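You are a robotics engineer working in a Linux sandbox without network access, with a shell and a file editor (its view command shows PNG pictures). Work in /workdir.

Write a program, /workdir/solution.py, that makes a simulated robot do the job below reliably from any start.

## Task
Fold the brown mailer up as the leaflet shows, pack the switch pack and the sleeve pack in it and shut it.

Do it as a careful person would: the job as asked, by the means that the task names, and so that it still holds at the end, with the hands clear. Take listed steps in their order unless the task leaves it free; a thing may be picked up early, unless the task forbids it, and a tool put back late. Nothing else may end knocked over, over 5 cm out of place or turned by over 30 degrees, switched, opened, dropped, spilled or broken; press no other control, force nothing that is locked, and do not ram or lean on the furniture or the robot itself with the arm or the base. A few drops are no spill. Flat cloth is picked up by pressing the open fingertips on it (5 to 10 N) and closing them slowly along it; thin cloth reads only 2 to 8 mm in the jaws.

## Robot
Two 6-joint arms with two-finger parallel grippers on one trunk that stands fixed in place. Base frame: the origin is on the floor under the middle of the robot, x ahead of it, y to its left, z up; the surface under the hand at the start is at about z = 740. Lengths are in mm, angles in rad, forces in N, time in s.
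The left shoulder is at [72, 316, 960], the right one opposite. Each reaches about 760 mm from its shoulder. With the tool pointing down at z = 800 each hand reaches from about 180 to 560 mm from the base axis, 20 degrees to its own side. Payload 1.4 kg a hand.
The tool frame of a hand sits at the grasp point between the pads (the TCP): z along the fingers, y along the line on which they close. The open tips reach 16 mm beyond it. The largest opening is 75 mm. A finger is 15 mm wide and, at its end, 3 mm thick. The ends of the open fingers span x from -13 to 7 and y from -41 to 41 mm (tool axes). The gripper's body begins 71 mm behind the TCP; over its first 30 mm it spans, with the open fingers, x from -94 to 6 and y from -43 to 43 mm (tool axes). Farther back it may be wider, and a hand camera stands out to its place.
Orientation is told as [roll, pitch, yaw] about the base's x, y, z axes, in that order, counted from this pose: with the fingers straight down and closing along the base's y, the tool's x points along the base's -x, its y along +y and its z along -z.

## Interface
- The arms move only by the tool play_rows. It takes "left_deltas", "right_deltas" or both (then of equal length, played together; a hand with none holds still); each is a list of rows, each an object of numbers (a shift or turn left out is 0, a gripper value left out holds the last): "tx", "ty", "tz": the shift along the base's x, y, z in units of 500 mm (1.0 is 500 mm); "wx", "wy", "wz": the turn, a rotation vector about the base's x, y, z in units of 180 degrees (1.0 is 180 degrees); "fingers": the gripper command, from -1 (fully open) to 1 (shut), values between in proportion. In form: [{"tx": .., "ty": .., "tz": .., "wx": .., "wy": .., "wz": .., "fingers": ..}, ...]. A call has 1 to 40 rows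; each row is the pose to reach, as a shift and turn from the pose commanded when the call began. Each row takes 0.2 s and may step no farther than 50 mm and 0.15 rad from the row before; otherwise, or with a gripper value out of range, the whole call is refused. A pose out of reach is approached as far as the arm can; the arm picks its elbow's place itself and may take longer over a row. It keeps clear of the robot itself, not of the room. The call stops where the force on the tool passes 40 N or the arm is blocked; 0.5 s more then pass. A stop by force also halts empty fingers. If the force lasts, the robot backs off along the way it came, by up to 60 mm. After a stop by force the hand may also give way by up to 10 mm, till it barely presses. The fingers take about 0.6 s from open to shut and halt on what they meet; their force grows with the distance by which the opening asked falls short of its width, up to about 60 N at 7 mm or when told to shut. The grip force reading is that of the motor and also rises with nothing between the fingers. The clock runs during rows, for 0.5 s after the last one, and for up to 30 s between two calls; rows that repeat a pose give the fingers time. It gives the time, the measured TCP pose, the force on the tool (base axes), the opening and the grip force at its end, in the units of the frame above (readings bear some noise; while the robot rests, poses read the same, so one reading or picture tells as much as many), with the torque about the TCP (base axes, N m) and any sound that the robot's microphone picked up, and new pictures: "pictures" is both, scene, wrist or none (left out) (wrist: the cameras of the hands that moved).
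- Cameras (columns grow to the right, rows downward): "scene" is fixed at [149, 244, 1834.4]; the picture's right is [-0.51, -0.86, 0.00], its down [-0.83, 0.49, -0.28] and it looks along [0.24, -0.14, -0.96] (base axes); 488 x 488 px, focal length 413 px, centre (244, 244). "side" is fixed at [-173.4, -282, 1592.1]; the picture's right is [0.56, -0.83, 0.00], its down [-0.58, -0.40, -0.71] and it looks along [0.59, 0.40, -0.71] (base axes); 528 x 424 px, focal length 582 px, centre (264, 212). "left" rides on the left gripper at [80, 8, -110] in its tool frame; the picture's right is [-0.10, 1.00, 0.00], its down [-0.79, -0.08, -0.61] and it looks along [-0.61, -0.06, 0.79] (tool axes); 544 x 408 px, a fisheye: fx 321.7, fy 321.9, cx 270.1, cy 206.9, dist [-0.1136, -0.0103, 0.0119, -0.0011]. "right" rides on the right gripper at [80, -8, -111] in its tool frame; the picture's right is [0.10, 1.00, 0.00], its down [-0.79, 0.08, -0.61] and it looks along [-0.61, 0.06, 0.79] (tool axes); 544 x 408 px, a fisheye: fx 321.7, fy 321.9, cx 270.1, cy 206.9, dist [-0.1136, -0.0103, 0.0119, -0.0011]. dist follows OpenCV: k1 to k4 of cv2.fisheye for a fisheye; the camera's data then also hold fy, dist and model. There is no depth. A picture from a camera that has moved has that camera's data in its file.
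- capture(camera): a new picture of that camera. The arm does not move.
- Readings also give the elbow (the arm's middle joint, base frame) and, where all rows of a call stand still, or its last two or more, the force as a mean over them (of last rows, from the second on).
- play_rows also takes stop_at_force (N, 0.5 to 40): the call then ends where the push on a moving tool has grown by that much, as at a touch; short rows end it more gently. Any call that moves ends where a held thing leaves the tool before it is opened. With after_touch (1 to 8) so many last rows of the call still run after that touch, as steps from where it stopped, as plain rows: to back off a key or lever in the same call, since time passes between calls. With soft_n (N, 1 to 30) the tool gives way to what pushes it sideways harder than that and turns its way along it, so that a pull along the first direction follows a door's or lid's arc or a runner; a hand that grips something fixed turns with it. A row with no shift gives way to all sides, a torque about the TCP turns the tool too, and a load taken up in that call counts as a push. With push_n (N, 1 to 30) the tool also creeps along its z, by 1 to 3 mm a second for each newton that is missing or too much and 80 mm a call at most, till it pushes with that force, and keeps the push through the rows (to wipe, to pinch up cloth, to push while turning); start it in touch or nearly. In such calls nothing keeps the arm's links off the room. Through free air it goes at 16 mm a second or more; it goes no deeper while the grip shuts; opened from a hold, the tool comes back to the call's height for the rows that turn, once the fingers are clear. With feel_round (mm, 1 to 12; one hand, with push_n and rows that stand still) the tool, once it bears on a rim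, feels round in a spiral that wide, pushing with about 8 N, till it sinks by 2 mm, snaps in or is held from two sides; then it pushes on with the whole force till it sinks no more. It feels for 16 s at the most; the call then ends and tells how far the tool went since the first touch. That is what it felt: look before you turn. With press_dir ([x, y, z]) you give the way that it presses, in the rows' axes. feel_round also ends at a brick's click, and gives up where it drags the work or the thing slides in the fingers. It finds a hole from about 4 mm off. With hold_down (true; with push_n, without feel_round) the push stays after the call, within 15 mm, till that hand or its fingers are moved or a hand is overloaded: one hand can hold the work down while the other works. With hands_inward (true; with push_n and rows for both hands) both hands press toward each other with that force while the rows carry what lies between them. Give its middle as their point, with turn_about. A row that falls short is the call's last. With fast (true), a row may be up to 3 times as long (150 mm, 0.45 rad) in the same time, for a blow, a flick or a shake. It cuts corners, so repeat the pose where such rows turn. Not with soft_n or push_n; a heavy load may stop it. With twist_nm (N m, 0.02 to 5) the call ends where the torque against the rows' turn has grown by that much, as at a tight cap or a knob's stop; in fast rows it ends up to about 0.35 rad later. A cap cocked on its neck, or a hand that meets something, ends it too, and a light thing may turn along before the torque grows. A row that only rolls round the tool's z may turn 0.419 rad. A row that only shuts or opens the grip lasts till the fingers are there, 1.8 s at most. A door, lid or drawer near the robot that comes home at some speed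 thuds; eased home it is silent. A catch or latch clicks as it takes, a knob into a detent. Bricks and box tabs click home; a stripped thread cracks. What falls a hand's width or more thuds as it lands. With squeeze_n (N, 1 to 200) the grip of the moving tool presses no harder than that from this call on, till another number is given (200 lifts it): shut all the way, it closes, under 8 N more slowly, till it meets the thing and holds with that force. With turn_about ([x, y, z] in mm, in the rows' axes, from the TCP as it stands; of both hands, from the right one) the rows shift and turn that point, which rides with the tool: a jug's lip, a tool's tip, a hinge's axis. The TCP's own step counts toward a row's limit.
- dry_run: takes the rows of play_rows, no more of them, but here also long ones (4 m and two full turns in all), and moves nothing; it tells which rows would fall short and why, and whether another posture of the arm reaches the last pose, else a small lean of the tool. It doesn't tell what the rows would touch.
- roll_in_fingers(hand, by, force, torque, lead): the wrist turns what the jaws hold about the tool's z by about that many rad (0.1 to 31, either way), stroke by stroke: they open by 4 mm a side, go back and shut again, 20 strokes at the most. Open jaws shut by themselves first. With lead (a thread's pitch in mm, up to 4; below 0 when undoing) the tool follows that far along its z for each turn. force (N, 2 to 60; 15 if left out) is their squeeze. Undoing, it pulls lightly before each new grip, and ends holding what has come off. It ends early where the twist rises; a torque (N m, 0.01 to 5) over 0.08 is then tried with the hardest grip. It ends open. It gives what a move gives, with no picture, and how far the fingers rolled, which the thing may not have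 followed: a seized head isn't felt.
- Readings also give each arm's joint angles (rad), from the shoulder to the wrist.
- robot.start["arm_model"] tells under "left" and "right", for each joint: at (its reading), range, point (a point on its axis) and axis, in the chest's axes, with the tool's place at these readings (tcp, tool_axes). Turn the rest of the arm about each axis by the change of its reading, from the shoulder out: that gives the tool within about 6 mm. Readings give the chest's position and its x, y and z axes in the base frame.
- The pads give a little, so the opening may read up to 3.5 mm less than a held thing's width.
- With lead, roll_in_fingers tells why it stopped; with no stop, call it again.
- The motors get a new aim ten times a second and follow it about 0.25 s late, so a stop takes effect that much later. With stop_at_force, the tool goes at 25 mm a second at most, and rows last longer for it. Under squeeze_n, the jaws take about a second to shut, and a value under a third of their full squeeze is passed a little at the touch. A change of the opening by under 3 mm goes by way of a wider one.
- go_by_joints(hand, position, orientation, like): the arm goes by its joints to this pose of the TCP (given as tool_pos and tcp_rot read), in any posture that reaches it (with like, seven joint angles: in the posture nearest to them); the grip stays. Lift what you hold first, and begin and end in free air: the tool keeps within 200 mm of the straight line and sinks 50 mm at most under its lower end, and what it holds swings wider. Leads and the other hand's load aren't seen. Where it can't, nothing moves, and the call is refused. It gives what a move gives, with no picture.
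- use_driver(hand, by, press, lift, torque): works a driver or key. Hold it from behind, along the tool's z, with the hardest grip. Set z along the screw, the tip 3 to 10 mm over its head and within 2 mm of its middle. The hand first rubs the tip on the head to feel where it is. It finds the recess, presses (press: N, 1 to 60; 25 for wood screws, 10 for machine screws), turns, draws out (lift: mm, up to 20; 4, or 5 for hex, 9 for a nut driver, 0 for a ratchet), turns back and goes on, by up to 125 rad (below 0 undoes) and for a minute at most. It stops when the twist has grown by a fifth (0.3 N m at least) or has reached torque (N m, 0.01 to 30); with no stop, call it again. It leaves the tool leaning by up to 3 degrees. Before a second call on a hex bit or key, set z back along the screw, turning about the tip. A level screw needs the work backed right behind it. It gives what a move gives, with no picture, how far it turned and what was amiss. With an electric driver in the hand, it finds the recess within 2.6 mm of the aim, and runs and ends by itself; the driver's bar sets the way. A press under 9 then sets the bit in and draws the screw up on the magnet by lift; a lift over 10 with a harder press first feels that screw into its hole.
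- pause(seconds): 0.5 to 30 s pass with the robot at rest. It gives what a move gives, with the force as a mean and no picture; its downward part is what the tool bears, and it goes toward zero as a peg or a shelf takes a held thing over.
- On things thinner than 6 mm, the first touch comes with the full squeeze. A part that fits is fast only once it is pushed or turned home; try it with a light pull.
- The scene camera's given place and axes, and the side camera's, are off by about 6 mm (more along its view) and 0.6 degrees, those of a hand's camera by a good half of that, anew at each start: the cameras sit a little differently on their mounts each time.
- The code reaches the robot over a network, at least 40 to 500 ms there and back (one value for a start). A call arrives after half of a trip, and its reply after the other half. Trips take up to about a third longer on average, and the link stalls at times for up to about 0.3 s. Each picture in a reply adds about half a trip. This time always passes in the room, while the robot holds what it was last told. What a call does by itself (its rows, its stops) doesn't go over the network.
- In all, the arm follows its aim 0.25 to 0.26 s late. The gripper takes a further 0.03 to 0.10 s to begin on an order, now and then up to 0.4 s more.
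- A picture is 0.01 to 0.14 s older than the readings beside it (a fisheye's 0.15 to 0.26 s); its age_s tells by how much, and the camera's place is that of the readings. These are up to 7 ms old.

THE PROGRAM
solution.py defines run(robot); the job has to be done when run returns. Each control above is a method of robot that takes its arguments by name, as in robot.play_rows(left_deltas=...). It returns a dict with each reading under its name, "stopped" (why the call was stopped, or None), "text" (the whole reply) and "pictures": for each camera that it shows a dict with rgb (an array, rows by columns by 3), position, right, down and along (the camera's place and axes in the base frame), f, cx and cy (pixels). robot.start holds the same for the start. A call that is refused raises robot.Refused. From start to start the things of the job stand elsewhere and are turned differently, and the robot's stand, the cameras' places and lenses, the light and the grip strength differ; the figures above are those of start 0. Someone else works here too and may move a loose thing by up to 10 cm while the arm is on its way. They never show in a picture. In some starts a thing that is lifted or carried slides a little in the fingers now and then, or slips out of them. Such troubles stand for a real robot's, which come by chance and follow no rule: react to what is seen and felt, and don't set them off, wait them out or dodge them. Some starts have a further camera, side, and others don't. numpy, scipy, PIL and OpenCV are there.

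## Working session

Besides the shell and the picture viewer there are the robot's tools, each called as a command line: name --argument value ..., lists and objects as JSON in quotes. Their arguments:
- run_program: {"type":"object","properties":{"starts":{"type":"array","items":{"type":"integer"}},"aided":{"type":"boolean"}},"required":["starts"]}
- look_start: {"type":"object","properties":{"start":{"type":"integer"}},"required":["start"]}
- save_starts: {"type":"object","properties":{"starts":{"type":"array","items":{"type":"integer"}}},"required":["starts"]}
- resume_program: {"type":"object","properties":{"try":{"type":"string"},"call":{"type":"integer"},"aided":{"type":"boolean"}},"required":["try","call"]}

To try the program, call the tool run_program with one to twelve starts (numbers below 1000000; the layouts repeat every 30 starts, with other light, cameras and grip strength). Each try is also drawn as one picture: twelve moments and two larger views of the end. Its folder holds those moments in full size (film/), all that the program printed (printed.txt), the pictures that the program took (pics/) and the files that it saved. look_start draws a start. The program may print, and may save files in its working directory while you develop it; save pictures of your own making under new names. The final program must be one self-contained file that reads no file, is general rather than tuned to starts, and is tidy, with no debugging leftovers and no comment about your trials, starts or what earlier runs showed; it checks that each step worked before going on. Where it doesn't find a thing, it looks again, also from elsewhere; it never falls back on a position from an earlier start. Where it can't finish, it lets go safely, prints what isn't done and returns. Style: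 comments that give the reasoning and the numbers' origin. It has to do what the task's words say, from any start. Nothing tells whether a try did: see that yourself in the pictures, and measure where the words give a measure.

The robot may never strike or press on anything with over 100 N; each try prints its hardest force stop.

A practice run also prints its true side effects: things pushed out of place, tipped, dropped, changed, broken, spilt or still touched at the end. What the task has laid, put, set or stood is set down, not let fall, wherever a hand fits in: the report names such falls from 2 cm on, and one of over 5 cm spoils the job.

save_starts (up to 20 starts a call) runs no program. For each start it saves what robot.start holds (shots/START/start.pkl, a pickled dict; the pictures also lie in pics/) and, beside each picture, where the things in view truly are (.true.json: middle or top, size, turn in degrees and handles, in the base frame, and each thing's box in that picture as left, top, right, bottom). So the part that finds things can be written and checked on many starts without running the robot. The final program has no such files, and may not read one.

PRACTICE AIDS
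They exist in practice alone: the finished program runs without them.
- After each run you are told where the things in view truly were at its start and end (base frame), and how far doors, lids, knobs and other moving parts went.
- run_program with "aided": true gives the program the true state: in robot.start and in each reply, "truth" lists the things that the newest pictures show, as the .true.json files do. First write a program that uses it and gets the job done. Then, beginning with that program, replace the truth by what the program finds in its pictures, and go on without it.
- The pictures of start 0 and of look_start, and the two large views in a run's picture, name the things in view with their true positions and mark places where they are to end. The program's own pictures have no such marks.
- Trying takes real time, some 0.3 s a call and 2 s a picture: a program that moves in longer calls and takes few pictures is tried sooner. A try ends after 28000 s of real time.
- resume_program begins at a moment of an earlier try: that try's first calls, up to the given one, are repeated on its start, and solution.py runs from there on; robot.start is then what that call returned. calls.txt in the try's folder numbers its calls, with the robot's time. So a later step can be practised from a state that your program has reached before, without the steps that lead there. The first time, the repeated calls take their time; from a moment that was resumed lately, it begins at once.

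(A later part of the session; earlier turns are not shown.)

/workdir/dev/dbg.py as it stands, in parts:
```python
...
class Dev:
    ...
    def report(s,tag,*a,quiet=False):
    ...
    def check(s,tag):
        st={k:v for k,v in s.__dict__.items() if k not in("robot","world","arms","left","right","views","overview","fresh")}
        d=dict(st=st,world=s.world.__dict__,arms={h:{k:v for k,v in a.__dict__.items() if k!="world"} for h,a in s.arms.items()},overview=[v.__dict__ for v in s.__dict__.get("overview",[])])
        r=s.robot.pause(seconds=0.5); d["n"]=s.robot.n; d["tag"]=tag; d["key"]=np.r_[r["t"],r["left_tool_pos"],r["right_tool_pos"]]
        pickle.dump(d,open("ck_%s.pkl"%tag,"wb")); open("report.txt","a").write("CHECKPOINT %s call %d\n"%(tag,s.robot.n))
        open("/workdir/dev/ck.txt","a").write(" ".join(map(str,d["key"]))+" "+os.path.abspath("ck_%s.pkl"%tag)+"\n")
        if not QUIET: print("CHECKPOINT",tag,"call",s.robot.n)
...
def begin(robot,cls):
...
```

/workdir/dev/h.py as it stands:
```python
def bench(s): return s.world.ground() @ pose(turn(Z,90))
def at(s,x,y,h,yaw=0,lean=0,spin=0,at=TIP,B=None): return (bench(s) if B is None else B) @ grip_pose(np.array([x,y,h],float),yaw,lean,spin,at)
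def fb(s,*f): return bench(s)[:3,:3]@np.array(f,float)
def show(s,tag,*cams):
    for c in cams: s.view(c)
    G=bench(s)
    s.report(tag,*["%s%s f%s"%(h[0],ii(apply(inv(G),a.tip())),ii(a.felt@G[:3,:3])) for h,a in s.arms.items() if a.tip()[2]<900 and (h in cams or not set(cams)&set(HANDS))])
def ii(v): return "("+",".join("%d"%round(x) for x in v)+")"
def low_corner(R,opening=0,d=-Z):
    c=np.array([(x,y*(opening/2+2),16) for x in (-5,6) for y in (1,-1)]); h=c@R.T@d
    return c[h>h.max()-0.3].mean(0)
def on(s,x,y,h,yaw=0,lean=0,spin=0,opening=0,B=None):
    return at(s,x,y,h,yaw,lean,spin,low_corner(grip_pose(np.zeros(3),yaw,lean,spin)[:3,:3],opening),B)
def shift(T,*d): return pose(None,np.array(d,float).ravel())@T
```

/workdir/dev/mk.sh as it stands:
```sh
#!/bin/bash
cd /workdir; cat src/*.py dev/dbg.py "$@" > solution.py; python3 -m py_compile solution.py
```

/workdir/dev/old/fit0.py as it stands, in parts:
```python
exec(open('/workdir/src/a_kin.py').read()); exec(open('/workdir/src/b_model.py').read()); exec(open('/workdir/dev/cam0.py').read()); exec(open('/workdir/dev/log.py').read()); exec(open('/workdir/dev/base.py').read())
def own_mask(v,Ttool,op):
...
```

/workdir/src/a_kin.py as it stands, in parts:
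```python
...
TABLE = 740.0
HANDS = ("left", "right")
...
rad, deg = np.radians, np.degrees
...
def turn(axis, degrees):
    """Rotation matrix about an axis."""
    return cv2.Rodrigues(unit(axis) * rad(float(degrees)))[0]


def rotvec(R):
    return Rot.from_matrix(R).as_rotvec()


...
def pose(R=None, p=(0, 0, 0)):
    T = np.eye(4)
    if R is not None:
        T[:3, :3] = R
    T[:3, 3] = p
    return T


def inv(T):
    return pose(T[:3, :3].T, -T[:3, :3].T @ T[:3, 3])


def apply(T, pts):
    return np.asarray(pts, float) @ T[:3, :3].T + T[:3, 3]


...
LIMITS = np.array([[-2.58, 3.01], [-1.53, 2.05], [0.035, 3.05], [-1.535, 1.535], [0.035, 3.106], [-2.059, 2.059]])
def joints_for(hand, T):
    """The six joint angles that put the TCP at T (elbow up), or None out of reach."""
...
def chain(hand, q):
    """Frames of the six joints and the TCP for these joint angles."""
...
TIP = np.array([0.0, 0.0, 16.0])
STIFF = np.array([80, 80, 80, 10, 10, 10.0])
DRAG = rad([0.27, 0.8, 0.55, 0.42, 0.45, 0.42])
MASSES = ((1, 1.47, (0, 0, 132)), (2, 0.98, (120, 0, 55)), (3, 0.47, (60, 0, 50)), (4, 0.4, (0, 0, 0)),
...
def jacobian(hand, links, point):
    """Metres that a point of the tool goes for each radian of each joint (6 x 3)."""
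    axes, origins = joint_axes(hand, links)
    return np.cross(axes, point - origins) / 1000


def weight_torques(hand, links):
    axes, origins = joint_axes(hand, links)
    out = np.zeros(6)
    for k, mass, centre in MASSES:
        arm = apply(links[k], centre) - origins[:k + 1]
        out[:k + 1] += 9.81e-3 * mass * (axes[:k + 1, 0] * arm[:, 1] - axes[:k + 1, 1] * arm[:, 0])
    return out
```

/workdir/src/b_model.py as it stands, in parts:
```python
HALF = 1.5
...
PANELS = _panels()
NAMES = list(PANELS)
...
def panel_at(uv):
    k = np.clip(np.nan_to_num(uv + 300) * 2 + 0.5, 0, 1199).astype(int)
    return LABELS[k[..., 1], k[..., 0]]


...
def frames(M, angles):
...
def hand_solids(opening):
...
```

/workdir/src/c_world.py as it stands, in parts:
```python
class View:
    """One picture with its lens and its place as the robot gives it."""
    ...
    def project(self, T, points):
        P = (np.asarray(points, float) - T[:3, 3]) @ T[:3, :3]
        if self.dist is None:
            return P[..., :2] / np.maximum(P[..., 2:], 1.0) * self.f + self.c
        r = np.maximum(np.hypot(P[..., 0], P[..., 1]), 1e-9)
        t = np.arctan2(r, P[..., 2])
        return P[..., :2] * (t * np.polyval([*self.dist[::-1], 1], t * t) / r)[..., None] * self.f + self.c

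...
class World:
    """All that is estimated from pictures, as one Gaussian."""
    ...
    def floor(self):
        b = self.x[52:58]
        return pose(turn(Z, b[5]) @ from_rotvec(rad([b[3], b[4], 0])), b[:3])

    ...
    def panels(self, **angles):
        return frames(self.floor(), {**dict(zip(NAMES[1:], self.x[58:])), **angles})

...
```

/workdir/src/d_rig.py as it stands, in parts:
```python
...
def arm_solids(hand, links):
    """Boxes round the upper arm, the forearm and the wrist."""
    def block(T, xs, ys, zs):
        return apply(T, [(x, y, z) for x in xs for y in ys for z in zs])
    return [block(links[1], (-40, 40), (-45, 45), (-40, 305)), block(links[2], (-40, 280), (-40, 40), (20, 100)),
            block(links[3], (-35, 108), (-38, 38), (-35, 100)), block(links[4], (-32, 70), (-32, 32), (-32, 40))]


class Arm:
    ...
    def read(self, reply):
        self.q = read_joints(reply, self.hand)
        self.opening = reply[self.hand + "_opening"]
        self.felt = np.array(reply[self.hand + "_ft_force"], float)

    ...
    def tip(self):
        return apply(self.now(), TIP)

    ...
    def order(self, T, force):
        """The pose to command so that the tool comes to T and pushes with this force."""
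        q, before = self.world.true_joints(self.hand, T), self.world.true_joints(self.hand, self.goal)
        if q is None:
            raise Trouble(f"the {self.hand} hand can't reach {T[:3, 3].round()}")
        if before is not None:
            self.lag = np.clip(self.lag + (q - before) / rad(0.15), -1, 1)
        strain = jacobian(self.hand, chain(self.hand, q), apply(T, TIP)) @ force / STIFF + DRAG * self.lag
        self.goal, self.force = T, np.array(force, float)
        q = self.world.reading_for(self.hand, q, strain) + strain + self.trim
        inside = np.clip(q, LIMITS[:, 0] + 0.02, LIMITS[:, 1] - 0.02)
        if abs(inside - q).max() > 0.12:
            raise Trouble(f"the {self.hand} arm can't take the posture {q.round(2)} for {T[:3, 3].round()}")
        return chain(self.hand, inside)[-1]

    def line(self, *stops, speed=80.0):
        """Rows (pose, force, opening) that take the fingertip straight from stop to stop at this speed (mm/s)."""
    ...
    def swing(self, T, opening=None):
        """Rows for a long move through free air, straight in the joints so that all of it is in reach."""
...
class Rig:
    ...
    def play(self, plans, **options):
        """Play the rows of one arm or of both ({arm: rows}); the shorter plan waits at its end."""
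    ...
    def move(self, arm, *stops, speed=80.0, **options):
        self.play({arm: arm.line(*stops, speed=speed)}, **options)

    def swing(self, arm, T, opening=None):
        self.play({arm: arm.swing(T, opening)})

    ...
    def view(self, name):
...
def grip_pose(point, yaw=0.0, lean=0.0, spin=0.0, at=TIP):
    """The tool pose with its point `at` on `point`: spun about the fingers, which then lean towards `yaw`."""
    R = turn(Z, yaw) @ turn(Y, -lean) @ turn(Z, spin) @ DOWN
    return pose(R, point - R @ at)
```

View /workdir/start0/pics/000_side.png

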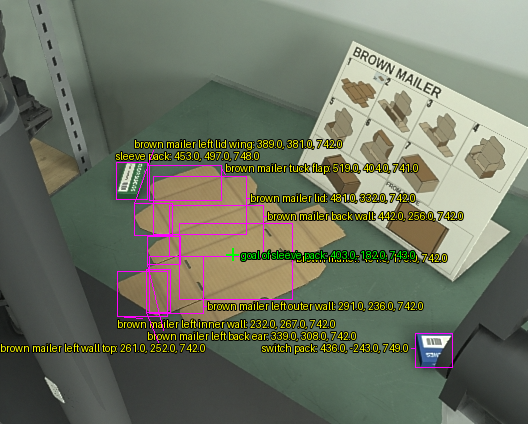

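```bash
cd /workdir
python3 - <<'E'
import re
s=open('/workdir/src/a_kin.py').read()
s=s.replace("DRAG = rad([0.27, 0.8, 0.55, 0.42, 0.45, 0.42])","DRAG = rad([0.27, 0.68, 0.5, 0.4, 0.46, 0.43])\nSAG = np.array([0, 0, 0.04, 0, 0.08, 0])")
open('/workdir/src/a_kin.py','w').write(s)
s=open('/workdir/src/d_rig.py').read()
s=s.replace("""        strain = jacobian(self.hand, chain(self.hand, q), apply(T, TIP)) @ force / STIFF + DRAG * self.lag
""","""        links = chain(self.hand, q)
        torque = jacobian(self.hand, links, apply(T, TIP)) @ force + SAG * weight_torques(self.hand, links)
        strain = torque / STIFF + DRAG * self.lag
""")
open('/workdir/src/d_rig.py','w').write(s)
E
cat > dev/q.py <<'E'
"""offline queries: from q import *"""
import glob
for _f in sorted(glob.glob('/workdir/src/*.py')): exec(open(_f).read())
from scipy.spatial import ConvexHull
np.set_printoptions(precision=2,suppress=True,linewidth=200)
B=pose(None,(415,0,TABLE))
def setB(x,y=0,yaw=0): B[:]=pose(turn(Z,yaw),(x,y,TABLE))
def P(x,y,h,yaw=0,lean=0,spin=0,at=TIP): return B@grip_pose(np.array([x,y,h],float),yaw,lean,spin,np.array(at,float))
_g=np.stack(np.meshgrid(np.arange(-224,224,2.),np.arange(-118,284,2.)),-1).reshape(-1,2); _l=panel_at(_g)
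def card(**ang):
    for k in list(ang):
        if k+"L" in NAMES: ang.setdefault(k+"L",ang[k]); ang.setdefault(k+"R",ang[k])
    return frames(B@pose(turn(Z,-90),(0,0,HALF)),ang)
def sdist(solids,pts):
    return np.array([(pts@(e:=ConvexHull(s).equations)[:,:3].T+e[:,3]).max(1).min() for s in solids])
PART=["f+"]*5+["f-"]*5+["body","wrist","stalk","cam","upper","fore","w1","w2"]
def solids(hand,T,op):
    q=joints_for(hand,T); return list(apply(T,hand_solids(op)))+([] if q is None else arm_solids(hand,chain(hand,q)))
def rm(hand,T):
    q=joints_for(hand,T)
    return -9 if q is None else round(float(min((q-LIMITS[:,0]).min(),(LIMITS[:,1]-q).min())),2)
def _pts(S): return np.concatenate([(s[:,None,None]*t[:,None]+s[None,:,None]*(1-t[:,None])).reshape(-1,3) for s in S for t in [np.linspace(0,.5,6)]])
def clr(hand,T,op=0,lim=15,**ang):
    S=solids(hand,T,op); F=card(**ang); out=["room %s"%rm(hand,T)]
    for i,n in enumerate(NAMES):
        d=sdist(S,apply(F[n],np.c_[_g[_l==i],np.zeros((_l==i).sum())]))-HALF
        if d.min()<lim: out.append("%s:%s%d=%.0f"%(n,PART[d.argmin()],d.argmin()%5,d.min()))
    z=np.array([s[:,2].min()-TABLE for s in S]); z[[0,5]]=99
    if z.min()<lim: out.append("table:%s=%.0f"%(PART[z.argmin()],z.min()))
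    p=_pts(S[:14]+S[16:]); d=np.maximum(p[:,0]-160,np.maximum(830-p[:,2],p[:,2]-900)).min()
    if d<40: out.append("slab=%.0f"%d)
    return " ".join(out)
def hh(TL,opL,TR,opR):
    a,b=solids("left",TL,opL),solids("right",TR,opR); d,e=sdist(a,_pts(b)),sdist(b,_pts(a))
    return "%s/%s %.0f"%(PART[d.argmin()],PART[e.argmin()],min(d.min(),e.min()))
def draw(hands,out='/workdir/dev/a.png',sc=1.0,**ang):
    ims=[]; F=card(**ang)
    for A,o in (([[0,-1,0],[-1,0,0]],(250,200)),([[0,-1,0],[0,0,-1]],(250,330)),([[1,0,0],[0,0,-1]],(220,330))):
        im=np.full((int(360*sc),int(500*sc),3),255,np.uint8); pr=lambda p:((apply(inv(B),p)@np.array(A).T+o)*sc).astype(np.int32)
        for n in NAMES: cv2.polylines(im,[pr(apply(F[n],[(*p,0) for p in PANELS[n][3]]))],True,(30,90,160),1,cv2.LINE_AA)
        for h,T,op in hands:
            for s in solids(h,T,op): cv2.polylines(im,[cv2.convexHull(pr(s))],True,(200,60,0) if h=="left" else (0,140,0),1,cv2.LINE_AA)
        ims.append(im)
    cv2.imwrite(out,np.hstack(ims))
E
cat > dev/e8.py <<'E'
def hold(s,a,x,y,yaw,lean,spin,F=15,op=75):
    H=lambda h:on(s,x,y,h,yaw,lean,spin,op)
    return H(25),lambda:a.line(H(3),dict(force=(0,0,-F)),speed=35)
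def pry(s,a,hx,hy,yaw,r,spin,tops,lean=20,F=2.5,tag=""):
    d=turn(Z,yaw)@X; H=np.array([hx,hy,0.])
    def A(t,r=r,F=F,T=0.3,**k):
        c,n=np.cos(rad(t)),np.sin(rad(t)); out=-c*d+n*Z
        return dict(to=on(s,*(H+r*out-4*d),yaw,lean,spin),force=fb(s,*(-F*out+T*(n*d+c*Z))),**k)
    s.move(a,A(0,r+6,0,0),A(0,r+6,0,-4),speed=35); show(s,"down",a.hand)
    s.move(a,A(0,r,F,-4),A(0,r,F,2,rows=6),A(4,rows=2)); show(s,"edge",a.hand)
    t0=4
    for top in tops:
        s.move(a,*[A(t) for t in np.linspace(t0,top,5)[1:]]); t0=top; show(s,"a%d"%top,a.hand)
    s.move(a,A(top,r+12,0,0)); show(s,"off",a.hand)
def run(robot):
    s,tag=begin(robot,Setup)
    L,R=s.left,s.right; w=s.world
    T,go=hold(s,R,82,-30,60,30,30)
    s.play({R:R.swing(T,75),L:L.swing(on(s,82,152,20,-90,20,90),0)}); s.play({R:go()})
    pry(s,L,82,90,-90,52.3,90,(20,35,48))
    s.check("ear")
E
bash dev/mk.sh dev/h.py dev/e8.py
```

```text
(no output)
```

resume_program --try "runs/027_start26" --call 43 --aided true

```text
start 26: the program ran to its end; ended at 88 s after 15 calls; force stops 0; side effects: sm box back is still touched; picture: runs/029_start26/film.png
truly, at the start (base frame, mm): brown mailer middle [392.0, 27.0, 742.0], turned -76.0 degrees; switch pack middle [404.0, -317.0, 749.0], turned -107.0 degrees; brown mailer inside top [395.0, 28.0, 743.0], turned -76.0 degrees; sleeve pack middle [565.0, 377.0, 748.0], turned 3.0 degrees; brown mailer right front ear middle [336.0, -105.0, 742.0], turned to -0.0 degrees (shut 90.0, open 0.0); brown mailer right outer wall middle [421.0, -93.0, 742.0], turned to -0.0 degrees (shut 90.0, open 0.0); brown mailer right wall top middle [429.0, -126.0, 742.0], turned to -0.0 degrees (shut 90.0, open 0.0); brown mailer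 right inner wall middle [437.0, -158.0, 742.0], turned to -0.0 degrees (shut 90.0, open 0.0); brown mailer front wall middle [307.0, 7.0, 742.0], turned to -0.0 degrees (shut 90.0, open 0.0); brown mailer right back ear middle [502.0, -64.0, 742.0], turned to -0.0 degrees (shut 90.0, open 0.0); brown mailer back wall middle [476.0, 48.0, 742.0], turned to -0.0 degrees (shut 90.0, open 0.0); brown mailer left front ear middle [281.0, 119.0, 742.0], turned to -0.0 degrees (shut 90.0, open 0.0); brown mailer left inner wall middle [346.0, 213.0, 742.0], turned to -0.0 degrees (shut 90.0, open 0.0); brown mailer left outer wall middle [362.0, 148.0, 742.0], turned to -0.0 degrees (shut 90.0, open 0.0); brown mailer right lid wing middle [584.0, -33.0, 742.0], turned to -0.0 degrees (shut 90.0, open 0.0); brown mailer left wall top middle [354.0, 181.0, 742.0], turned to -0.0 degrees (shut 90.0, open 0.0)
truly, at the end (base frame, mm): brown mailer middle [410.0, 19.0, 742.0], turned -88.0 degrees; switch pack middle [404.0, -317.0, 749.0], turned -107.0 degrees; brown mailer inside top [414.0, 19.0, 743.0], turned -88.0 degrees; sleeve pack middle [565.0, 377.0, 748.0], turned 3.0 degrees; brown mailer back wall middle [497.0, 22.0, 741.0], turned to 0.0 degrees (shut 90.0, open 0.0); brown mailer left back ear middle [492.0, 136.0, 742.0], turned to 0.1 degrees (shut 90.0, open 0.0); brown mailer lid middle [582.0, 25.0, 742.0], turned to 0.2 degrees (shut 90.0, open 0.0); brown mailer right back ear middle [500.0, -93.0, 742.0], turned to 0.2 degrees (shut 90.0, open 0.0); brown mailer right lid wing middle [587.0, -80.0, 742.0], turned to 0.1 degrees (shut 90.0, open 0.0); brown mailer left outer wall middle [406.0, 143.0, 742.0], turned to 0.0 degrees (shut 90.0, open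 0.0); brown mailer left wall top middle [405.0, 176.0, 742.0], turned to 0.2 degrees (shut 90.0, open 0.0); brown mailer left lid wing middle [579.0, 129.0, 742.0], turned to 0.0 degrees (shut 90.0, open 0.0); brown mailer left inner wall middle [403.0, 210.0, 742.0], turned to 0.1 degrees (shut 90.0, open 0.0); brown mailer right outer wall middle [414.0, -105.0, 742.0], turned to 0.1 degrees (shut 90.0, open 0.0); brown mailer tuck flap middle [664.0, 27.0, 742.0], turned to 0.0 degrees (shut 90.0, open 0.0); brown mailer right wall top middle [415.0, -139.0, 742.0], turned to 0.1 degrees (shut 90.0, open 0.0)
truly, parts that move: brown mailer right front ear turns from 90 (shut) to 0 (open) degrees: -0 at the start, -0 to -0 on the way, 0 at the end; brown mailer right outer wall turns from 90 (shut) to 0 (open) degrees: -0 at the start, -0 to 0.1 on the way, 0.1 at the end; brown mailer right wall top turns from 90 (shut) to 0 (open) degrees: -0 at the start, -0 to 0.1 on the way, 0.1 at the end; brown mailer right inner wall turns from 90 (shut) to 0 (open) degrees: -0 at the start, -0 to 0.1 on the way, 0.1 at the end; brown mailer front wall turns from 90 (shut) to 0 (open) degrees: -0 at the start, -0 to 0.1 on the way, 0.1 at the end; brown mailer right back ear turns from 90 (shut) to 0 (open) degrees: -0 at the start, -0 to 0.2 on the way, 0.2 at the end; brown mailer back wall turns from 90 (shut) to 0 (open) degrees: -0 at the start, -0 to -0 on the way, 0 at the end; brown mailer left front ear turns from 90 (shut) to 0 (open) degrees: -0 at the start, -0 to -0 on the way, 0 at the end
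resumed /workdir/runs/027_start26/ck_placed.pkl mismatch 0.4
47 t78 down l(83,151,1) f(3,1,7) | 409.9 12.1 -88.3  || M=(410, 19, 741, -88, 0)
49 t80 edge l(83,143,3) f(0,3,-1) | 409.9 12.1 -88.3  || M=(410, 19, 742, -88, 0)
51 t82 a20 l(82,130,17) f(-4,1,0) | 409.9 12.1 -88.3  || M=(410, 19, 742, -88, 0)
53 t84 a35 l(83,124,29) f(3,0,-1) | 409.9 12.1 -88.3  || M=(410, 19, 742, -88, 0)
55 t85 a48 l(79,120,33) f(0,0,-2) | 409.9 12.1 -88.3  || M=(410, 19, 742, -88, 0)
57 t87 off l(82,134,47) f(-2,0,-1) | 409.9 12.1 -88.3  || M=(410, 19, 742, -88, 0)
CHECKPOINT ear call 58
```

```bash
cd /workdir; cat > dev/v.py <<'E'
"""v.py RUN cols scale [crop=x0,y0,x1,y1] [m] tag:cam ...  -> dev/a.png ; m = overlay model"""
import sys,pickle; sys.path.insert(0,'/workdir/dev')
from q import *
def shots(run):
    f=open(glob.glob('/workdir/runs/%s*'%run)[0]+'/shots.pkl','rb'); out=[]
    while True:
        try: out.append(pickle.load(f))
        except EOFError: return out
def mkview(d):
    v=View.__new__(View); v.__dict__.update(d); v.soft=cv2.GaussianBlur(v.rgb.astype(np.float32),(0,0),0.7); return v
def mkworld(s):
    w=World(); w.__dict__.update({k:(v.copy() if hasattr(v,'copy') else v) for k,v in s['world'].items()}); return w
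def paint(v,w,sc,crop=None,model=True,label=""):
    im=cv2.resize(v.rgb[...,::-1],None,fx=sc,fy=sc,interpolation=cv2.INTER_CUBIC if sc>1 else cv2.INTER_AREA)
    if model:
        F=w.panels()
        for n in NAMES:
            o=np.array(PANELS[n][3],float); o=np.concatenate([np.linspace(a,b,6) for a,b in zip(o,np.roll(o,-1,0))])
            cv2.polylines(im,[((v.project(v.T,apply(F[n],np.c_[o,np.zeros(len(o))]))+.5)*sc*8).astype(np.int32)],True,(0,255,255),1,cv2.LINE_AA,3)
    if crop is None and v.name not in HANDS:
        c=v.project(v.T,apply(w.floor(),(0,30,40))); r=210*v.f[0]/np.linalg.norm(v.T[:3,3]-w.floor()[:3,3])
        k=408/(2*r); im=cv2.warpAffine(im,np.array([[k,0,(272-c[0]*k)*sc],[0,k,(204-c[1]*k)*sc]]),(int(544*sc),int(408*sc)),flags=cv2.INTER_CUBIC)
    elif crop: im=im[int(crop[1]*sc):int(crop[3]*sc),int(crop[0]*sc):int(crop[2]*sc)].copy()
    cv2.putText(im,label,(3,12),0,0.45,(255,255,255),1,cv2.LINE_AA); return im
def sheet(ims,cols):
    h,w=max(i.shape[0] for i in ims),max(i.shape[1] for i in ims); S=np.zeros((h*-(-len(ims)//cols),w*cols,3),np.uint8)
    for k,i in enumerate(ims): S[k//cols*h:k//cols*h+i.shape[0],k%cols*w:k%cols*w+i.shape[1]]=i
    cv2.imwrite('/workdir/dev/a.png',S)
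if __name__=="__main__":
    S=shots(sys.argv[1]); crop=None; model=False; ims=[]
    for a in sys.argv[4:]:
        if a=="m": model=not model
        elif a.startswith("crop="): crop=eval(a[5:] or "None")
        else:
            t,c=a.split(":"); s,d=[(s,d) for s in S if t in (s['tag'],str(s['n'])) for d in s['views'] if d['name'].startswith(c)][-1]
            ims.append(paint(mkview(d),mkworld(s),float(sys.argv[3]),crop,model,a))
    sheet(ims,int(sys.argv[2]))
E
python3 dev/v.py 029 3 2 crop=170,150,370,300 down:l edge:l m a20:l; cut -c1-230 runs/029_start26/joints.txt | sed -n 4,6p
```

```text
 46 l  4 | mv  -0.11   2.23   1.20  -3.32  -0.11  -0.29 | strain  -0.14   1.95   0.88  -1.07   1.23  -0.47 | lag  -1.00   1.00   1.00  -1.00  -1.00  -1.00 | short   0.18   0.06  -0.04   0.04   0.31   0.33 | F   0.00   0.00  -4.00 
 48 l  9 | mv   1.10   0.47  -1.74   1.16  -0.34   1.34 | strain   1.00  -1.54   0.18  -0.80  -2.42   1.00 | lag   1.00  -1.00  -1.00   1.00  -0.70   1.00 | short  -0.03  -0.79   1.03  -0.54   0.39  -0.07 | F   0.07  -2.51   0.12 
 50 l  4 | mv   1.05  -1.14  -0.76   1.68  -1.44   0.55 | strain   0.35  -1.51   0.10  -0.36  -0.55   0.65 | lag   1.00  -1.00  -1.00   1.00  -0.54   1.00 | short  -0.71  -1.00   0.83   0.02   1.88  -0.34 | F   0.07  -2.45  -0.57 
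```

View /workdir/dev/a.png

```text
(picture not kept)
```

```bash
cd /workdir; cat > dev/e8.py <<'E'
def hold(s,a,x,y,yaw,lean,spin,F=15,op=75):
    H=lambda h:on(s,x,y,h,yaw,lean,spin,op)
    return H(25),lambda:a.line(H(3),dict(force=(0,0,-F)),speed=35)
def brief(s,tag,a,*names):
    s.view(a.hand); tr=dict(s.robot.truth); s.report(tag,quiet=True)
    print(tag,apply(inv(bench(s)),a.tip()),*["%s=%s"%(n,tr.get(n)) for n in names],end="; ")
def pry(s,a,hx,hy,yaw,r,spin,tops,lean=20,F=2.5,names=()):
    d=turn(Z,yaw)@X; H=np.array([hx,hy,0.])
    def A(t,r=r,F=F,T=0.3,**k):
        c,n=np.cos(rad(t)),np.sin(rad(t)); out=-c*d+n*Z
        return dict(to=on(s,*(H+r*out-4*d*np.cos(rad(lean))),yaw,lean,spin),force=fb(s,*(-F*out+T*(n*d+c*Z))),**k)
    s.move(a,A(15,r+10,0,0),A(0,r+5,0,0),A(0,r+5,0,-3),speed=35); brief(s,"down",a)
    s.move(a,A(0,r,F,-3),A(0,r,F,-1.5,rows=4)); brief(s,"edge",a,*names)
    t0=0
    for top in tops:
        s.move(a,*[A(t) for t in np.linspace(t0,top,4)[1:]]); t0=top; brief(s,"a%d"%top,a,*names)
    s.move(a,A(top,r+12,0,0)); brief(s,"off",a,*names); print()
def run(robot):
    s,tag=begin(robot,Setup)
    L,R=s.left,s.right; w=s.world
    for lean,F in ((10,6),(20,6),(35,5)):
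        pry(s,L,82,90,-90,52.3,90,(2,6,12,24),lean,F,["bearL"])
E
bash dev/mk.sh dev/h.py dev/e8.py
```

```text
(no output)
```

resume_program --try "runs/029_start26" --call 58 --aided true

```text
start 26: the program ran to its end; ended at 124 s after 42 calls; force stops 0; side effects: sm box back is still touched; picture: runs/030_start26/film.png
truly, at the start (base frame, mm): brown mailer middle [392.0, 27.0, 742.0], turned -76.0 degrees; switch pack middle [404.0, -317.0, 749.0], turned -107.0 degrees; brown mailer inside top [395.0, 28.0, 743.0], turned -76.0 degrees; sleeve pack middle [565.0, 377.0, 748.0], turned 3.0 degrees; brown mailer right front ear middle [336.0, -105.0, 742.0], turned to -0.0 degrees (shut 90.0, open 0.0); brown mailer right outer wall middle [421.0, -93.0, 742.0], turned to -0.0 degrees (shut 90.0, open 0.0); brown mailer right wall top middle [429.0, -126.0, 742.0], turned to -0.0 degrees (shut 90.0, open 0.0); brown mailer right inner wall middle [437.0, -158.0, 742.0], turned to -0.0 degrees (shut 90.0, open 0.0); brown mailer front wall middle [307.0, 7.0, 742.0], turned to -0.0 degrees (shut 90.0, open 0.0); brown mailer right back ear middle [502.0, -64.0, 742.0], turned to -0.0 degrees (shut 90.0, open 0.0); brown mailer back wall middle [476.0, 48.0, 742.0], turned to -0.0 degrees (shut 90.0, open 0.0); brown mailer left front ear middle [281.0, 119.0, 742.0], turned to -0.0 degrees (shut 90.0, open 0.0); brown mailer left inner wall middle [346.0, 213.0, 742.0], turned to -0.0 degrees (shut 90.0, open 0.0); brown mailer left outer wall middle [362.0, 148.0, 742.0], turned to -0.0 degrees (shut 90.0, open 0.0); brown mailer right lid wing middle [584.0, -33.0, 742.0], turned to -0.0 degrees (shut 90.0, open 0.0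); brown mailer left wall top middle [354.0, 181.0, 742.0], turned to -0.0 degrees (shut 90.0, open 0.0)
truly, at the end (base frame, mm): brown mailer middle [410.0, 18.0, 742.0], turned -88.0 degrees; switch pack middle [404.0, -317.0, 749.0], turned -107.0 degrees; brown mailer inside top [414.0, 18.0, 743.0], turned -88.0 degrees; sleeve pack middle [565.0, 377.0, 748.0], turned 3.0 degrees; brown mailer back wall middle [497.0, 21.0, 741.0], turned to 0.0 degrees (shut 90.0, open 0.0); brown mailer left back ear middle [492.0, 136.0, 742.0], turned to 0.0 degrees (shut 90.0, open 0.0); brown mailer lid middle [582.0, 24.0, 742.0], turned to 0.1 degrees (shut 90.0, open 0.0); brown mailer right back ear middle [499.0, -94.0, 742.0], turned to 0.2 degrees (shut 90.0, open 0.0); brown mailer left wall top middle [405.0, 176.0, 742.0], turned to 0.2 degrees (shut 90.0, open 0.0); brown mailer right lid wing middle [586.0, -81.0, 742.0], turned to 0.1 degrees (shut 90.0, open 0.0); brown mailer left inner wall middle [403.0, 209.0, 742.0], turned to 0.1 degrees (shut 90.0, open 0.0); brown mailer left outer wall middle [406.0, 142.0, 742.0], turned to 0.1 degrees (shut 90.0, open 0.0); brown mailer left lid wing middle [579.0, 128.0, 742.0], turned to 0.1 degrees (shut 90.0, open 0.0); brown mailer right outer wall middle [414.0, -106.0, 742.0], turned to 0.0 degrees (shut 90.0, open 0.0); brown mailer tuck flap middle [664.0, 26.0, 742.0], turned to 0.0 degrees (shut 90.0, open 0.0); brown mailer right wall top middle [415.0, -140.0, 742.0], turned to 0.1 degrees (shut 90.0, open 0.0)
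truly, parts that move: brown mailer right front ear turns from 90 (shut) to 0 (open) degrees: -0 at the start, -0 to -0 on the way, 0 at the end; brown mailer right outer wall turns from 90 (shut) to 0 (open) degrees: -0 at the start, -0 to 0.1 on the way, 0 at the end; brown mailer right wall top turns from 90 (shut) to 0 (open) degrees: -0 at the start, -0 to 0.1 on the way, 0.1 at the end; brown mailer right inner wall turns from 90 (shut) to 0 (open) degrees: -0 at the start, -0 to 0.1 on the way, 0.1 at the end; brown mailer front wall turns from 90 (shut) to 0 (open) degrees: -0 at the start, -0 to 0.1 on the way, 0.1 at the end; brown mailer right back ear turns from 90 (shut) to 0 (open) degrees: -0 at the start, -0 to 0.2 on the way, 0.2 at the end; brown mailer back wall turns from 90 (shut) to 0 (open) degrees: -0 at the start, -0 to -0 on the way, 0 at the end; brown mailer left front ear turns from 90 (shut) to 0 (open) degrees: -0 at the start, -0 to -0 on the way, 0 at the end
resumed /workdir/runs/029_start26/ck_ear.pkl mismatch 0.4
down [ 81.5 150.7   1.3]; edge [ 83.1 143.    0.9] bearL=-0.0; a2 [ 83.  143.1   1.4] bearL=1.0; a6 [ 83.1 143.2   2.1] bearL=1.8; a12 [ 83.  142.7   5.1] bearL=5.2; a24 [ 77.1 112.7  17.4] bearL=0.0; off [ 81.2 152.1  24.1] bearL=0.0; 
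down [ 83.3 150.    1.4]; edge [ 84.8 142.4   1.1] bearL=0.0; a2 [ 85.2 142.3   3.4] bearL=2.0; a6 [ 85.1 142.3   3.3] bearL=2.2; a12 [ 76.9 111.   12.4] bearL=1.1; a24 [ 78.  109.6  18.3] bearL=1.1; off [ 80.4 148.4  23.2] bearL=1.1; 
down [ 82.4 149.2   1.6]; edge [ 82.8 141.7   1.8] bearL=0.4; a2 [ 81.5 141.6   1.3] bearL=0.5; a6 [ 78.8 138.2   4.7] bearL=0.0; a12 [ 75.  122.9  12.6] bearL=0.0; a24 [ 77.7 120.3  20.5] bearL=0.0; off [ 84.2 148.5  26.6] bearL=0.0;
```

```bash
cd /workdir; cat > /tmp/an.py <<'E'
import sys,pickle; sys.path.insert(0,'/workdir/dev')
from q import *
np.set_printoptions(precision=1)
for st in (26,2):
    D=pickle.load(open(f'runs/028_start{st}/D.pkl','rb'))
    for h in HANDS:
        E=[];W=[]
        for _,k,q,s,lag,mv in [x for x in D if x[0]==h]:
            if k=="wait": W.append(deg(q-ql)); continue
            ql=q
            A=chain(h,q+s)[-1]; Bq=chain(h,q+DRAG*lag)[-1]
            E.append(np.r_[A[:3,3]-Bq[:3,3],deg(rotvec(A[:3,:3]@Bq[:3,:3].T))])
        E=np.array(E); print(st,h,*[E[k:k+20].mean(0) for k in (0,20,40)],"sd",E.std(0),"wait",abs(np.array(W)).max(0).round(2).tolist())
E
python3 /tmp/an.py; awk -F'|' '{print $1 $2 "|" $3 "|" $6 "|" $8}' runs/030_start26/joints.txt | head -8 | tr -s ' '; tail -1 runs/030_start26/joints.txt | awk -F'|' '{print $9}'
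```

```text
26 left [ 0.5 -0.3  0.8 -0.  -0.1  0. ] [ 0.9 -0.5  1.2 -0.1 -0.1  0.1] [ 0.4 -0.2  0.9 -0.  -0.1  0.1] sd [0.7 0.6 1.1 0.1 0.2 0.1] wait [0.0, 0.0, 0.11, 0.0, 0.11, 0.11]
26 right [ 0.7  0.2  1.4  0.1 -0.3  0. ] [ 0.8  0.   1.  -0.  -0.2  0. ] [ 0.9 -0.1  1.   0.1 -0.2 -0.1] sd [0.8 0.5 1.2 0.1 0.3 0.1] wait [0.11, 0.11, 0.11, 0.0, 0.0, 0.0]
2 left [ 0.7 -0.5  0.6 -0.  -0.1 -0.1] [ 1.1 -0.5  1.  -0.  -0.1 -0.1] [ 0.7 -0.3  0.6 -0.  -0.1 -0.1] sd [0.8 0.6 1.2 0.1 0.2 0.1] wait [0.11, 0.17, 0.11, 0.34, 0.11, 0.06]
2 right [ 0.8  0.4  1.7  0.1 -0.3 -0.1] [ 1.   0.2  1.7  0.1 -0.3 -0.1] [ 1.3  0.1  1.1  0.1 -0.2 -0.1] sd [0.7 0.5 1.2 0.2 0.2 0.2] wait [0.06, 0.0, 0.06, 0.11, 0.11, 0.0]
 59 l 10 mv 2.18 4.76 0.11 -3.04 10.77 1.60 | strain 0.29 1.94 0.37 -0.89 1.00 0.52 | F 0.00 0.00 -3.00 | miss -0.57 0.86 0.99 
 61 l 6 mv 0.65 0.83 -1.65 0.44 -1.17 0.91 | strain 2.18 0.72 -0.41 -2.55 -4.39 1.82 | F 0.17 -6.00 -1.50 | miss 1.03 -1.82 0.72 
 63 l 3 mv 0.04 0.13 -0.45 0.43 0.04 -0.10 | strain 2.18 -0.89 -0.56 -1.94 -4.89 1.90 | F 0.18 -6.00 0.09 | miss 0.50 -1.26 -1.30 
 65 l 3 mv 0.02 0.05 -0.33 0.37 0.00 -0.09 | strain 2.20 -1.53 -0.56 -1.72 -4.78 1.90 | F 0.17 -6.00 -0.33 | miss 0.47 -1.01 -3.87 
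 67 l 3 mv 0.09 -0.16 -0.48 0.74 0.16 0.05 | strain 2.22 -1.52 -0.53 -1.58 -4.73 1.84 | F 0.17 -5.93 -0.95 | miss 0.71 -0.25 -5.88 
 69 l 3 mv 1.90 -0.69 -0.94 0.93 -2.16 1.00 | strain 0.53 -1.13 -0.52 -0.85 -2.02 0.98 | F 0.16 -5.60 -2.17 | miss -2.77 -20.54 -5.37 
 71 l 2 mv -3.57 -1.59 1.04 2.05 3.32 -2.75 | strain -0.14 -1.05 0.47 0.18 0.40 -0.27 | F 0.00 0.00 0.00 | miss -1.22 1.24 -2.20 
 73 l 6 mv -3.16 1.31 5.44 -8.51 -10.04 -2.75 | strain 0.42 1.66 0.77 -0.84 0.86 0.26 | F 0.00 0.00 -3.00 | miss 0.91 0.53 0.79 
 q   0.07   1.02   1.25   0.83   0.99   0.07
```

```bash
cd /workdir; cat > dev/e8.py <<'E'
def brief(s,tag,a,*names):
    s.view(a.hand); tr=dict(s.robot.truth); s.report(tag,quiet=True)
    print(tag,ii(apply(inv(bench(s)),a.tip())[1:]),*["%s"%(tr.get(n)) for n in names],end="; ")
def pry(s,a,hx,hy,yaw,r,spin,top,lean=20,F=2.5,op=0,names=(),dr=0):
    d=turn(Z,yaw)@X; H=np.array([hx,hy,0.])
    def A(t,r=r+dr,F=F,T=0.3,**k):
        c,n=np.cos(rad(t)),np.sin(rad(t)); out=-c*d+n*Z
        return dict(to=on(s,*(H+r*out-(1.5 if op else 3)*d*np.cos(rad(lean))),yaw,lean,spin,op),force=fb(s,*(-F*out+T*(n*d+c*Z))),open=op,**k)
    s.move(a,A(20,r+14,0,0),A(0,r+5,0,0),A(0,r+5,0,-2.5),A(0,r,4.5,-2.5),A(0,r,4.5,-1,rows=4),A(0,T=-1),speed=50); brief(s,"L%d F%.1f"%(lean,F),a)
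    s.move(a,*[A(t) for t in np.linspace(0,top,7)[1:]]); brief(s,"",a,*names)
    s.move(a,A(top,r+14,0,0))
def run(robot):
    s,tag=begin(robot,Setup)
    L,R=s.left,s.right; w=s.world
    for lean,op in ((5,0),(12,0),(25,0),(45,30),(62,30)):
        for F in (1,2,3.5): pry(s,L,82,90,-90,52.3,90,26,lean,F,op,["bearL"])
        print()
E
bash dev/mk.sh dev/h.py dev/e8.py
```

```text
(no output)
```

resume_program --try "runs/029_start26" --call 58 --aided true

```text
start 26: the program ran to its end; ended at 186 s after 75 calls; force stops 0; side effects: sm box back is still touched; picture: runs/031_start26/film.png
truly, at the start (base frame, mm): brown mailer middle [392.0, 27.0, 742.0], turned -76.0 degrees; switch pack middle [404.0, -317.0, 749.0], turned -107.0 degrees; brown mailer inside top [395.0, 28.0, 743.0], turned -76.0 degrees; sleeve pack middle [565.0, 377.0, 748.0], turned 3.0 degrees; brown mailer right front ear middle [336.0, -105.0, 742.0], turned to -0.0 degrees (shut 90.0, open 0.0); brown mailer right outer wall middle [421.0, -93.0, 742.0], turned to -0.0 degrees (shut 90.0, open 0.0); brown mailer right wall top middle [429.0, -126.0, 742.0], turned to -0.0 degrees (shut 90.0, open 0.0); brown mailer right inner wall middle [437.0, -158.0, 742.0], turned to -0.0 degrees (shut 90.0, open 0.0); brown mailer front wall middle [307.0, 7.0, 742.0], turned to -0.0 degrees (shut 90.0, open 0.0); brown mailer right back ear middle [502.0, -64.0, 742.0], turned to -0.0 degrees (shut 90.0, open 0.0); brown mailer back wall middle [476.0, 48.0, 742.0], turned to -0.0 degrees (shut 90.0, open 0.0); brown mailer left front ear middle [281.0, 119.0, 742.0], turned to -0.0 degrees (shut 90.0, open 0.0); brown mailer left inner wall middle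 [346.0, 213.0, 742.0], turned to -0.0 degrees (shut 90.0, open 0.0); brown mailer left outer wall middle [362.0, 148.0, 742.0], turned to -0.0 degrees (shut 90.0, open 0.0); brown mailer right lid wing middle [584.0, -33.0, 742.0], turned to -0.0 degrees (shut 90.0, open 0.0); brown mailer left wall top middle [354.0, 181.0, 742.0], turned to -0.0 degrees (shut 90.0, open 0.0)
truly, at the end (base frame, mm): brown mailer middle [410.0, 17.0, 742.0], turned -88.0 degrees; switch pack middle [404.0, -317.0, 749.0], turned -107.0 degrees; brown mailer inside top [414.0, 18.0, 743.0], turned -88.0 degrees; sleeve pack middle [565.0, 377.0, 748.0], turned 3.0 degrees; brown mailer back wall middle [497.0, 20.0, 741.0], turned to 0.0 degrees (shut 90.0, open 0.0); brown mailer left back ear middle [491.0, 134.0, 747.0], turned to 11.9 degrees (shut 90.0, open 0.0); brown mailer lid middle [582.0, 23.0, 742.0], turned to 0.1 degrees (shut 90.0, open 0.0); brown mailer right back ear middle [499.0, -95.0, 742.0], turned to 0.2 degrees (shut 90.0, open 0.0); brown mailer left wall top middle [404.0, 175.0, 742.0], turned to 0.2 degrees (shut 90.0, open 0.0); brown mailer right lid wing middle [586.0, -81.0, 742.0], turned to 0.1 degrees (shut 90.0, open 0.0); brown mailer left outer wall middle [405.0, 141.0, 742.0], turned to 0.0 degrees (shut 90.0, open 0.0); brown mailer left inner wall middle [403.0, 208.0, 742.0], turned to 0.0 degrees (shut 90.0, open 0.0); brown mailer left lid wing middle [579.0, 127.0, 742.0], turned to 0.1 degrees (shut 90.0, open 0.0); brown mailer right outer wall middle [414.0, -107.0, 742.0], turned to 0.0 degrees (shut 90.0, open 0.0); brown mailer tuck flap middle [664.0, 26.0, 742.0], turned to 0.0 degrees (shut 90.0, open 0.0); brown mailer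 right wall top middle [415.0, -140.0, 742.0], turned to 0.1 degrees (shut 90.0, open 0.0)
truly, parts that move: brown mailer right front ear turns from 90 (shut) to 0 (open) degrees: -0 at the start, -0 to -0 on the way, -0 at the end; brown mailer right outer wall turns from 90 (shut) to 0 (open) degrees: -0 at the start, -0 to 0.1 on the way, 0 at the end; brown mailer right wall top turns from 90 (shut) to 0 (open) degrees: -0 at the start, -0 to 0.1 on the way, 0.1 at the end; brown mailer right inner wall turns from 90 (shut) to 0 (open) degrees: -0 at the start, -0 to -0 on the way, -0 at the end; brown mailer front wall turns from 90 (shut) to 0 (open) degrees: -0 at the start, -0 to -0 on the way, -0 at the end; brown mailer right back ear turns from 90 (shut) to 0 (open) degrees: -0 at the start, -0 to 0.2 on the way, 0.2 at the end; brown mailer back wall turns from 90 (shut) to 0 (open) degrees: -0 at the start, -0 to 0.1 on the way, 0 at the end; brown mailer left front ear turns from 90 (shut) to 0 (open) degrees: -0 at the start, -0 to -0 on the way, 0 at the end
resumed /workdir/runs/029_start26/ck_ear.pkl mismatch 0.4
L5 F1.0 (144,1);  (136,19) 1.1; L5 F2.0 (144,0);  (142,15) 17.7; L5 F3.5 (143,1);  (141,17) 20.2; 
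L12 F1.0 (143,1);  (140,18) 23.0; L12 F2.0 (143,1);  (139,18) 25.8; L12 F3.5 (142,1);  (138,17) 26.2; 
L25 F1.0 (141,1);  (136,19) 27.7; L25 F2.0 (140,1);  (135,18) 28.2; L25 F3.5 (139,1);  (133,19) 31.9; 
L45 F1.0 (119,13);  (121,30) 27.1; L45 F2.0 (119,13);  (119,28) 26.9; L45 F3.5 (119,13);  (118,27) 26.8; 
L62 F1.0 (125,16);  (124,33) 24.9; L62 F2.0 (123,16);  (122,32) 24.5; L62 F3.5 (121,17);  (120,32) 25.6;
```

```bash
cd /workdir
cat >> dev/h.py <<'E'
def brief(s,tag,a,*names,cams=None):
    for c in cams or [a.hand]: s.view(c)
    tr=dict(s.robot.truth); s.report(tag,quiet=True)
    print(tag,ii(apply(inv(bench(s)),a.tip())),*["%s=%s"%(n,tr.get(n)) for n in names],end="; ")
def hold(s,a,x,y,yaw,lean,spin,F=15,op=75,up=25):
    H=lambda h:on(s,x,y,h,yaw,lean,spin,op)
    s.swing(a,H(up),op); s.move(a,dict(to=H(12),speed=120),H(3),dict(force=(0,0,-F)),speed=35)
def lift(s,a,*d): s.move(a,dict(force=(0,0,0)),shift(a.goal,fb(s,*d)),speed=150)
def pry(s,a,hx,hy,yaw,r,spin,top,lean=20,F=2):
    d=turn(Z,yaw)@X; H=np.array([hx,hy,0.])
    def A(t,r=r,F=F,T=0.3,**k):
        c,n=np.cos(rad(t)),np.sin(rad(t)); out=-c*d+n*Z
        return dict(to=on(s,*(H+r*out-3*d),yaw,lean,spin),force=fb(s,*(-F*out+T*(n*d+c*Z))),**k)
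    s.swing(a,A(20,r+14)["to"],0)
    s.move(a,A(0,r+5,0,0),A(0,r+5,0,-2.5),A(0,r,4.5,-2.5),A(0,r,4.5,-1,rows=4),A(0,T=-1),*[A(t) for t in np.arange(4,top+1,4)],speed=50)
    return lambda:s.move(a,A(top,r+14,0,0))
E
cat > dev/e8.py <<'E'
def run(robot):
    s,tag=begin(robot,Setup)
    L,R=s.left,s.right; w=s.world
    off=pry(s,L,82,90,-90,52.3,90,40); brief(s,"pry",L,"bearL"); off(); brief(s,"off",L,"bearL")
    lift(s,R,0,0,20); hold(s,R,-10,25,90,30,0)
    S=lambda x,y,h:on(s,x,y,h,-90,62,90)
    s.swing(L,S(98,156,25),0)
    s.move(L,S(98,150,0),dict(to=S(98,128,0),force=fb(s,0,-1,-1)),speed=40); brief(s,"under",L,"bearL")
    s.move(L,dict(to=S(101,105,10),force=fb(s,0,-1,.5)),dict(to=S(103,76,11),force=fb(s,0,-1,.7)),speed=50); brief(s,"in",L,"bearL","back","M")
    def A(t,r=48,F=None):
        c,n=np.cos(rad(t)),np.sin(rad(t)); N=np.array([-n,0,c]); F=0.8+t/90 if F is None else F
        return dict(to=at(s,*(np.array([56.5+r*c,76,1.5+r*n])-(3+4*n)*N),-90,62,90),force=fb(s,*(F*N)))
    s.move(L,*[A(t) for t in range(20,81,10)]); brief(s,"a80",L,"bearL","back","lid","M",cams=["left","side"])
    s.move(L,*[A(t,F=0) for t in (65,50,35)]); brief(s,"a35",L,"bearL","back","M")
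    lift(s,R,0,0,30); hold(s,R,0,-150,90,35,0,18)
    s.check("half")
    t0=40
    for top in (100,130,140,150):
        s.move(L,*[A(t) for t in range(t0,top+1,10)]); t0=top; brief(s,"b%d"%top,L,"bearL","back","lid","M",cams=["left","side"])
    s.move(L,*[A(t,F=0) for t in range(135,55,-15)]); lift(s,L,10,90,40);brief(s,"rest",L,"bearL","back","lid","M",cams=["left","side"])
    s.check("back")
E
bash dev/mk.sh dev/h.py dev/e8.py
```

```text
(no output)
```

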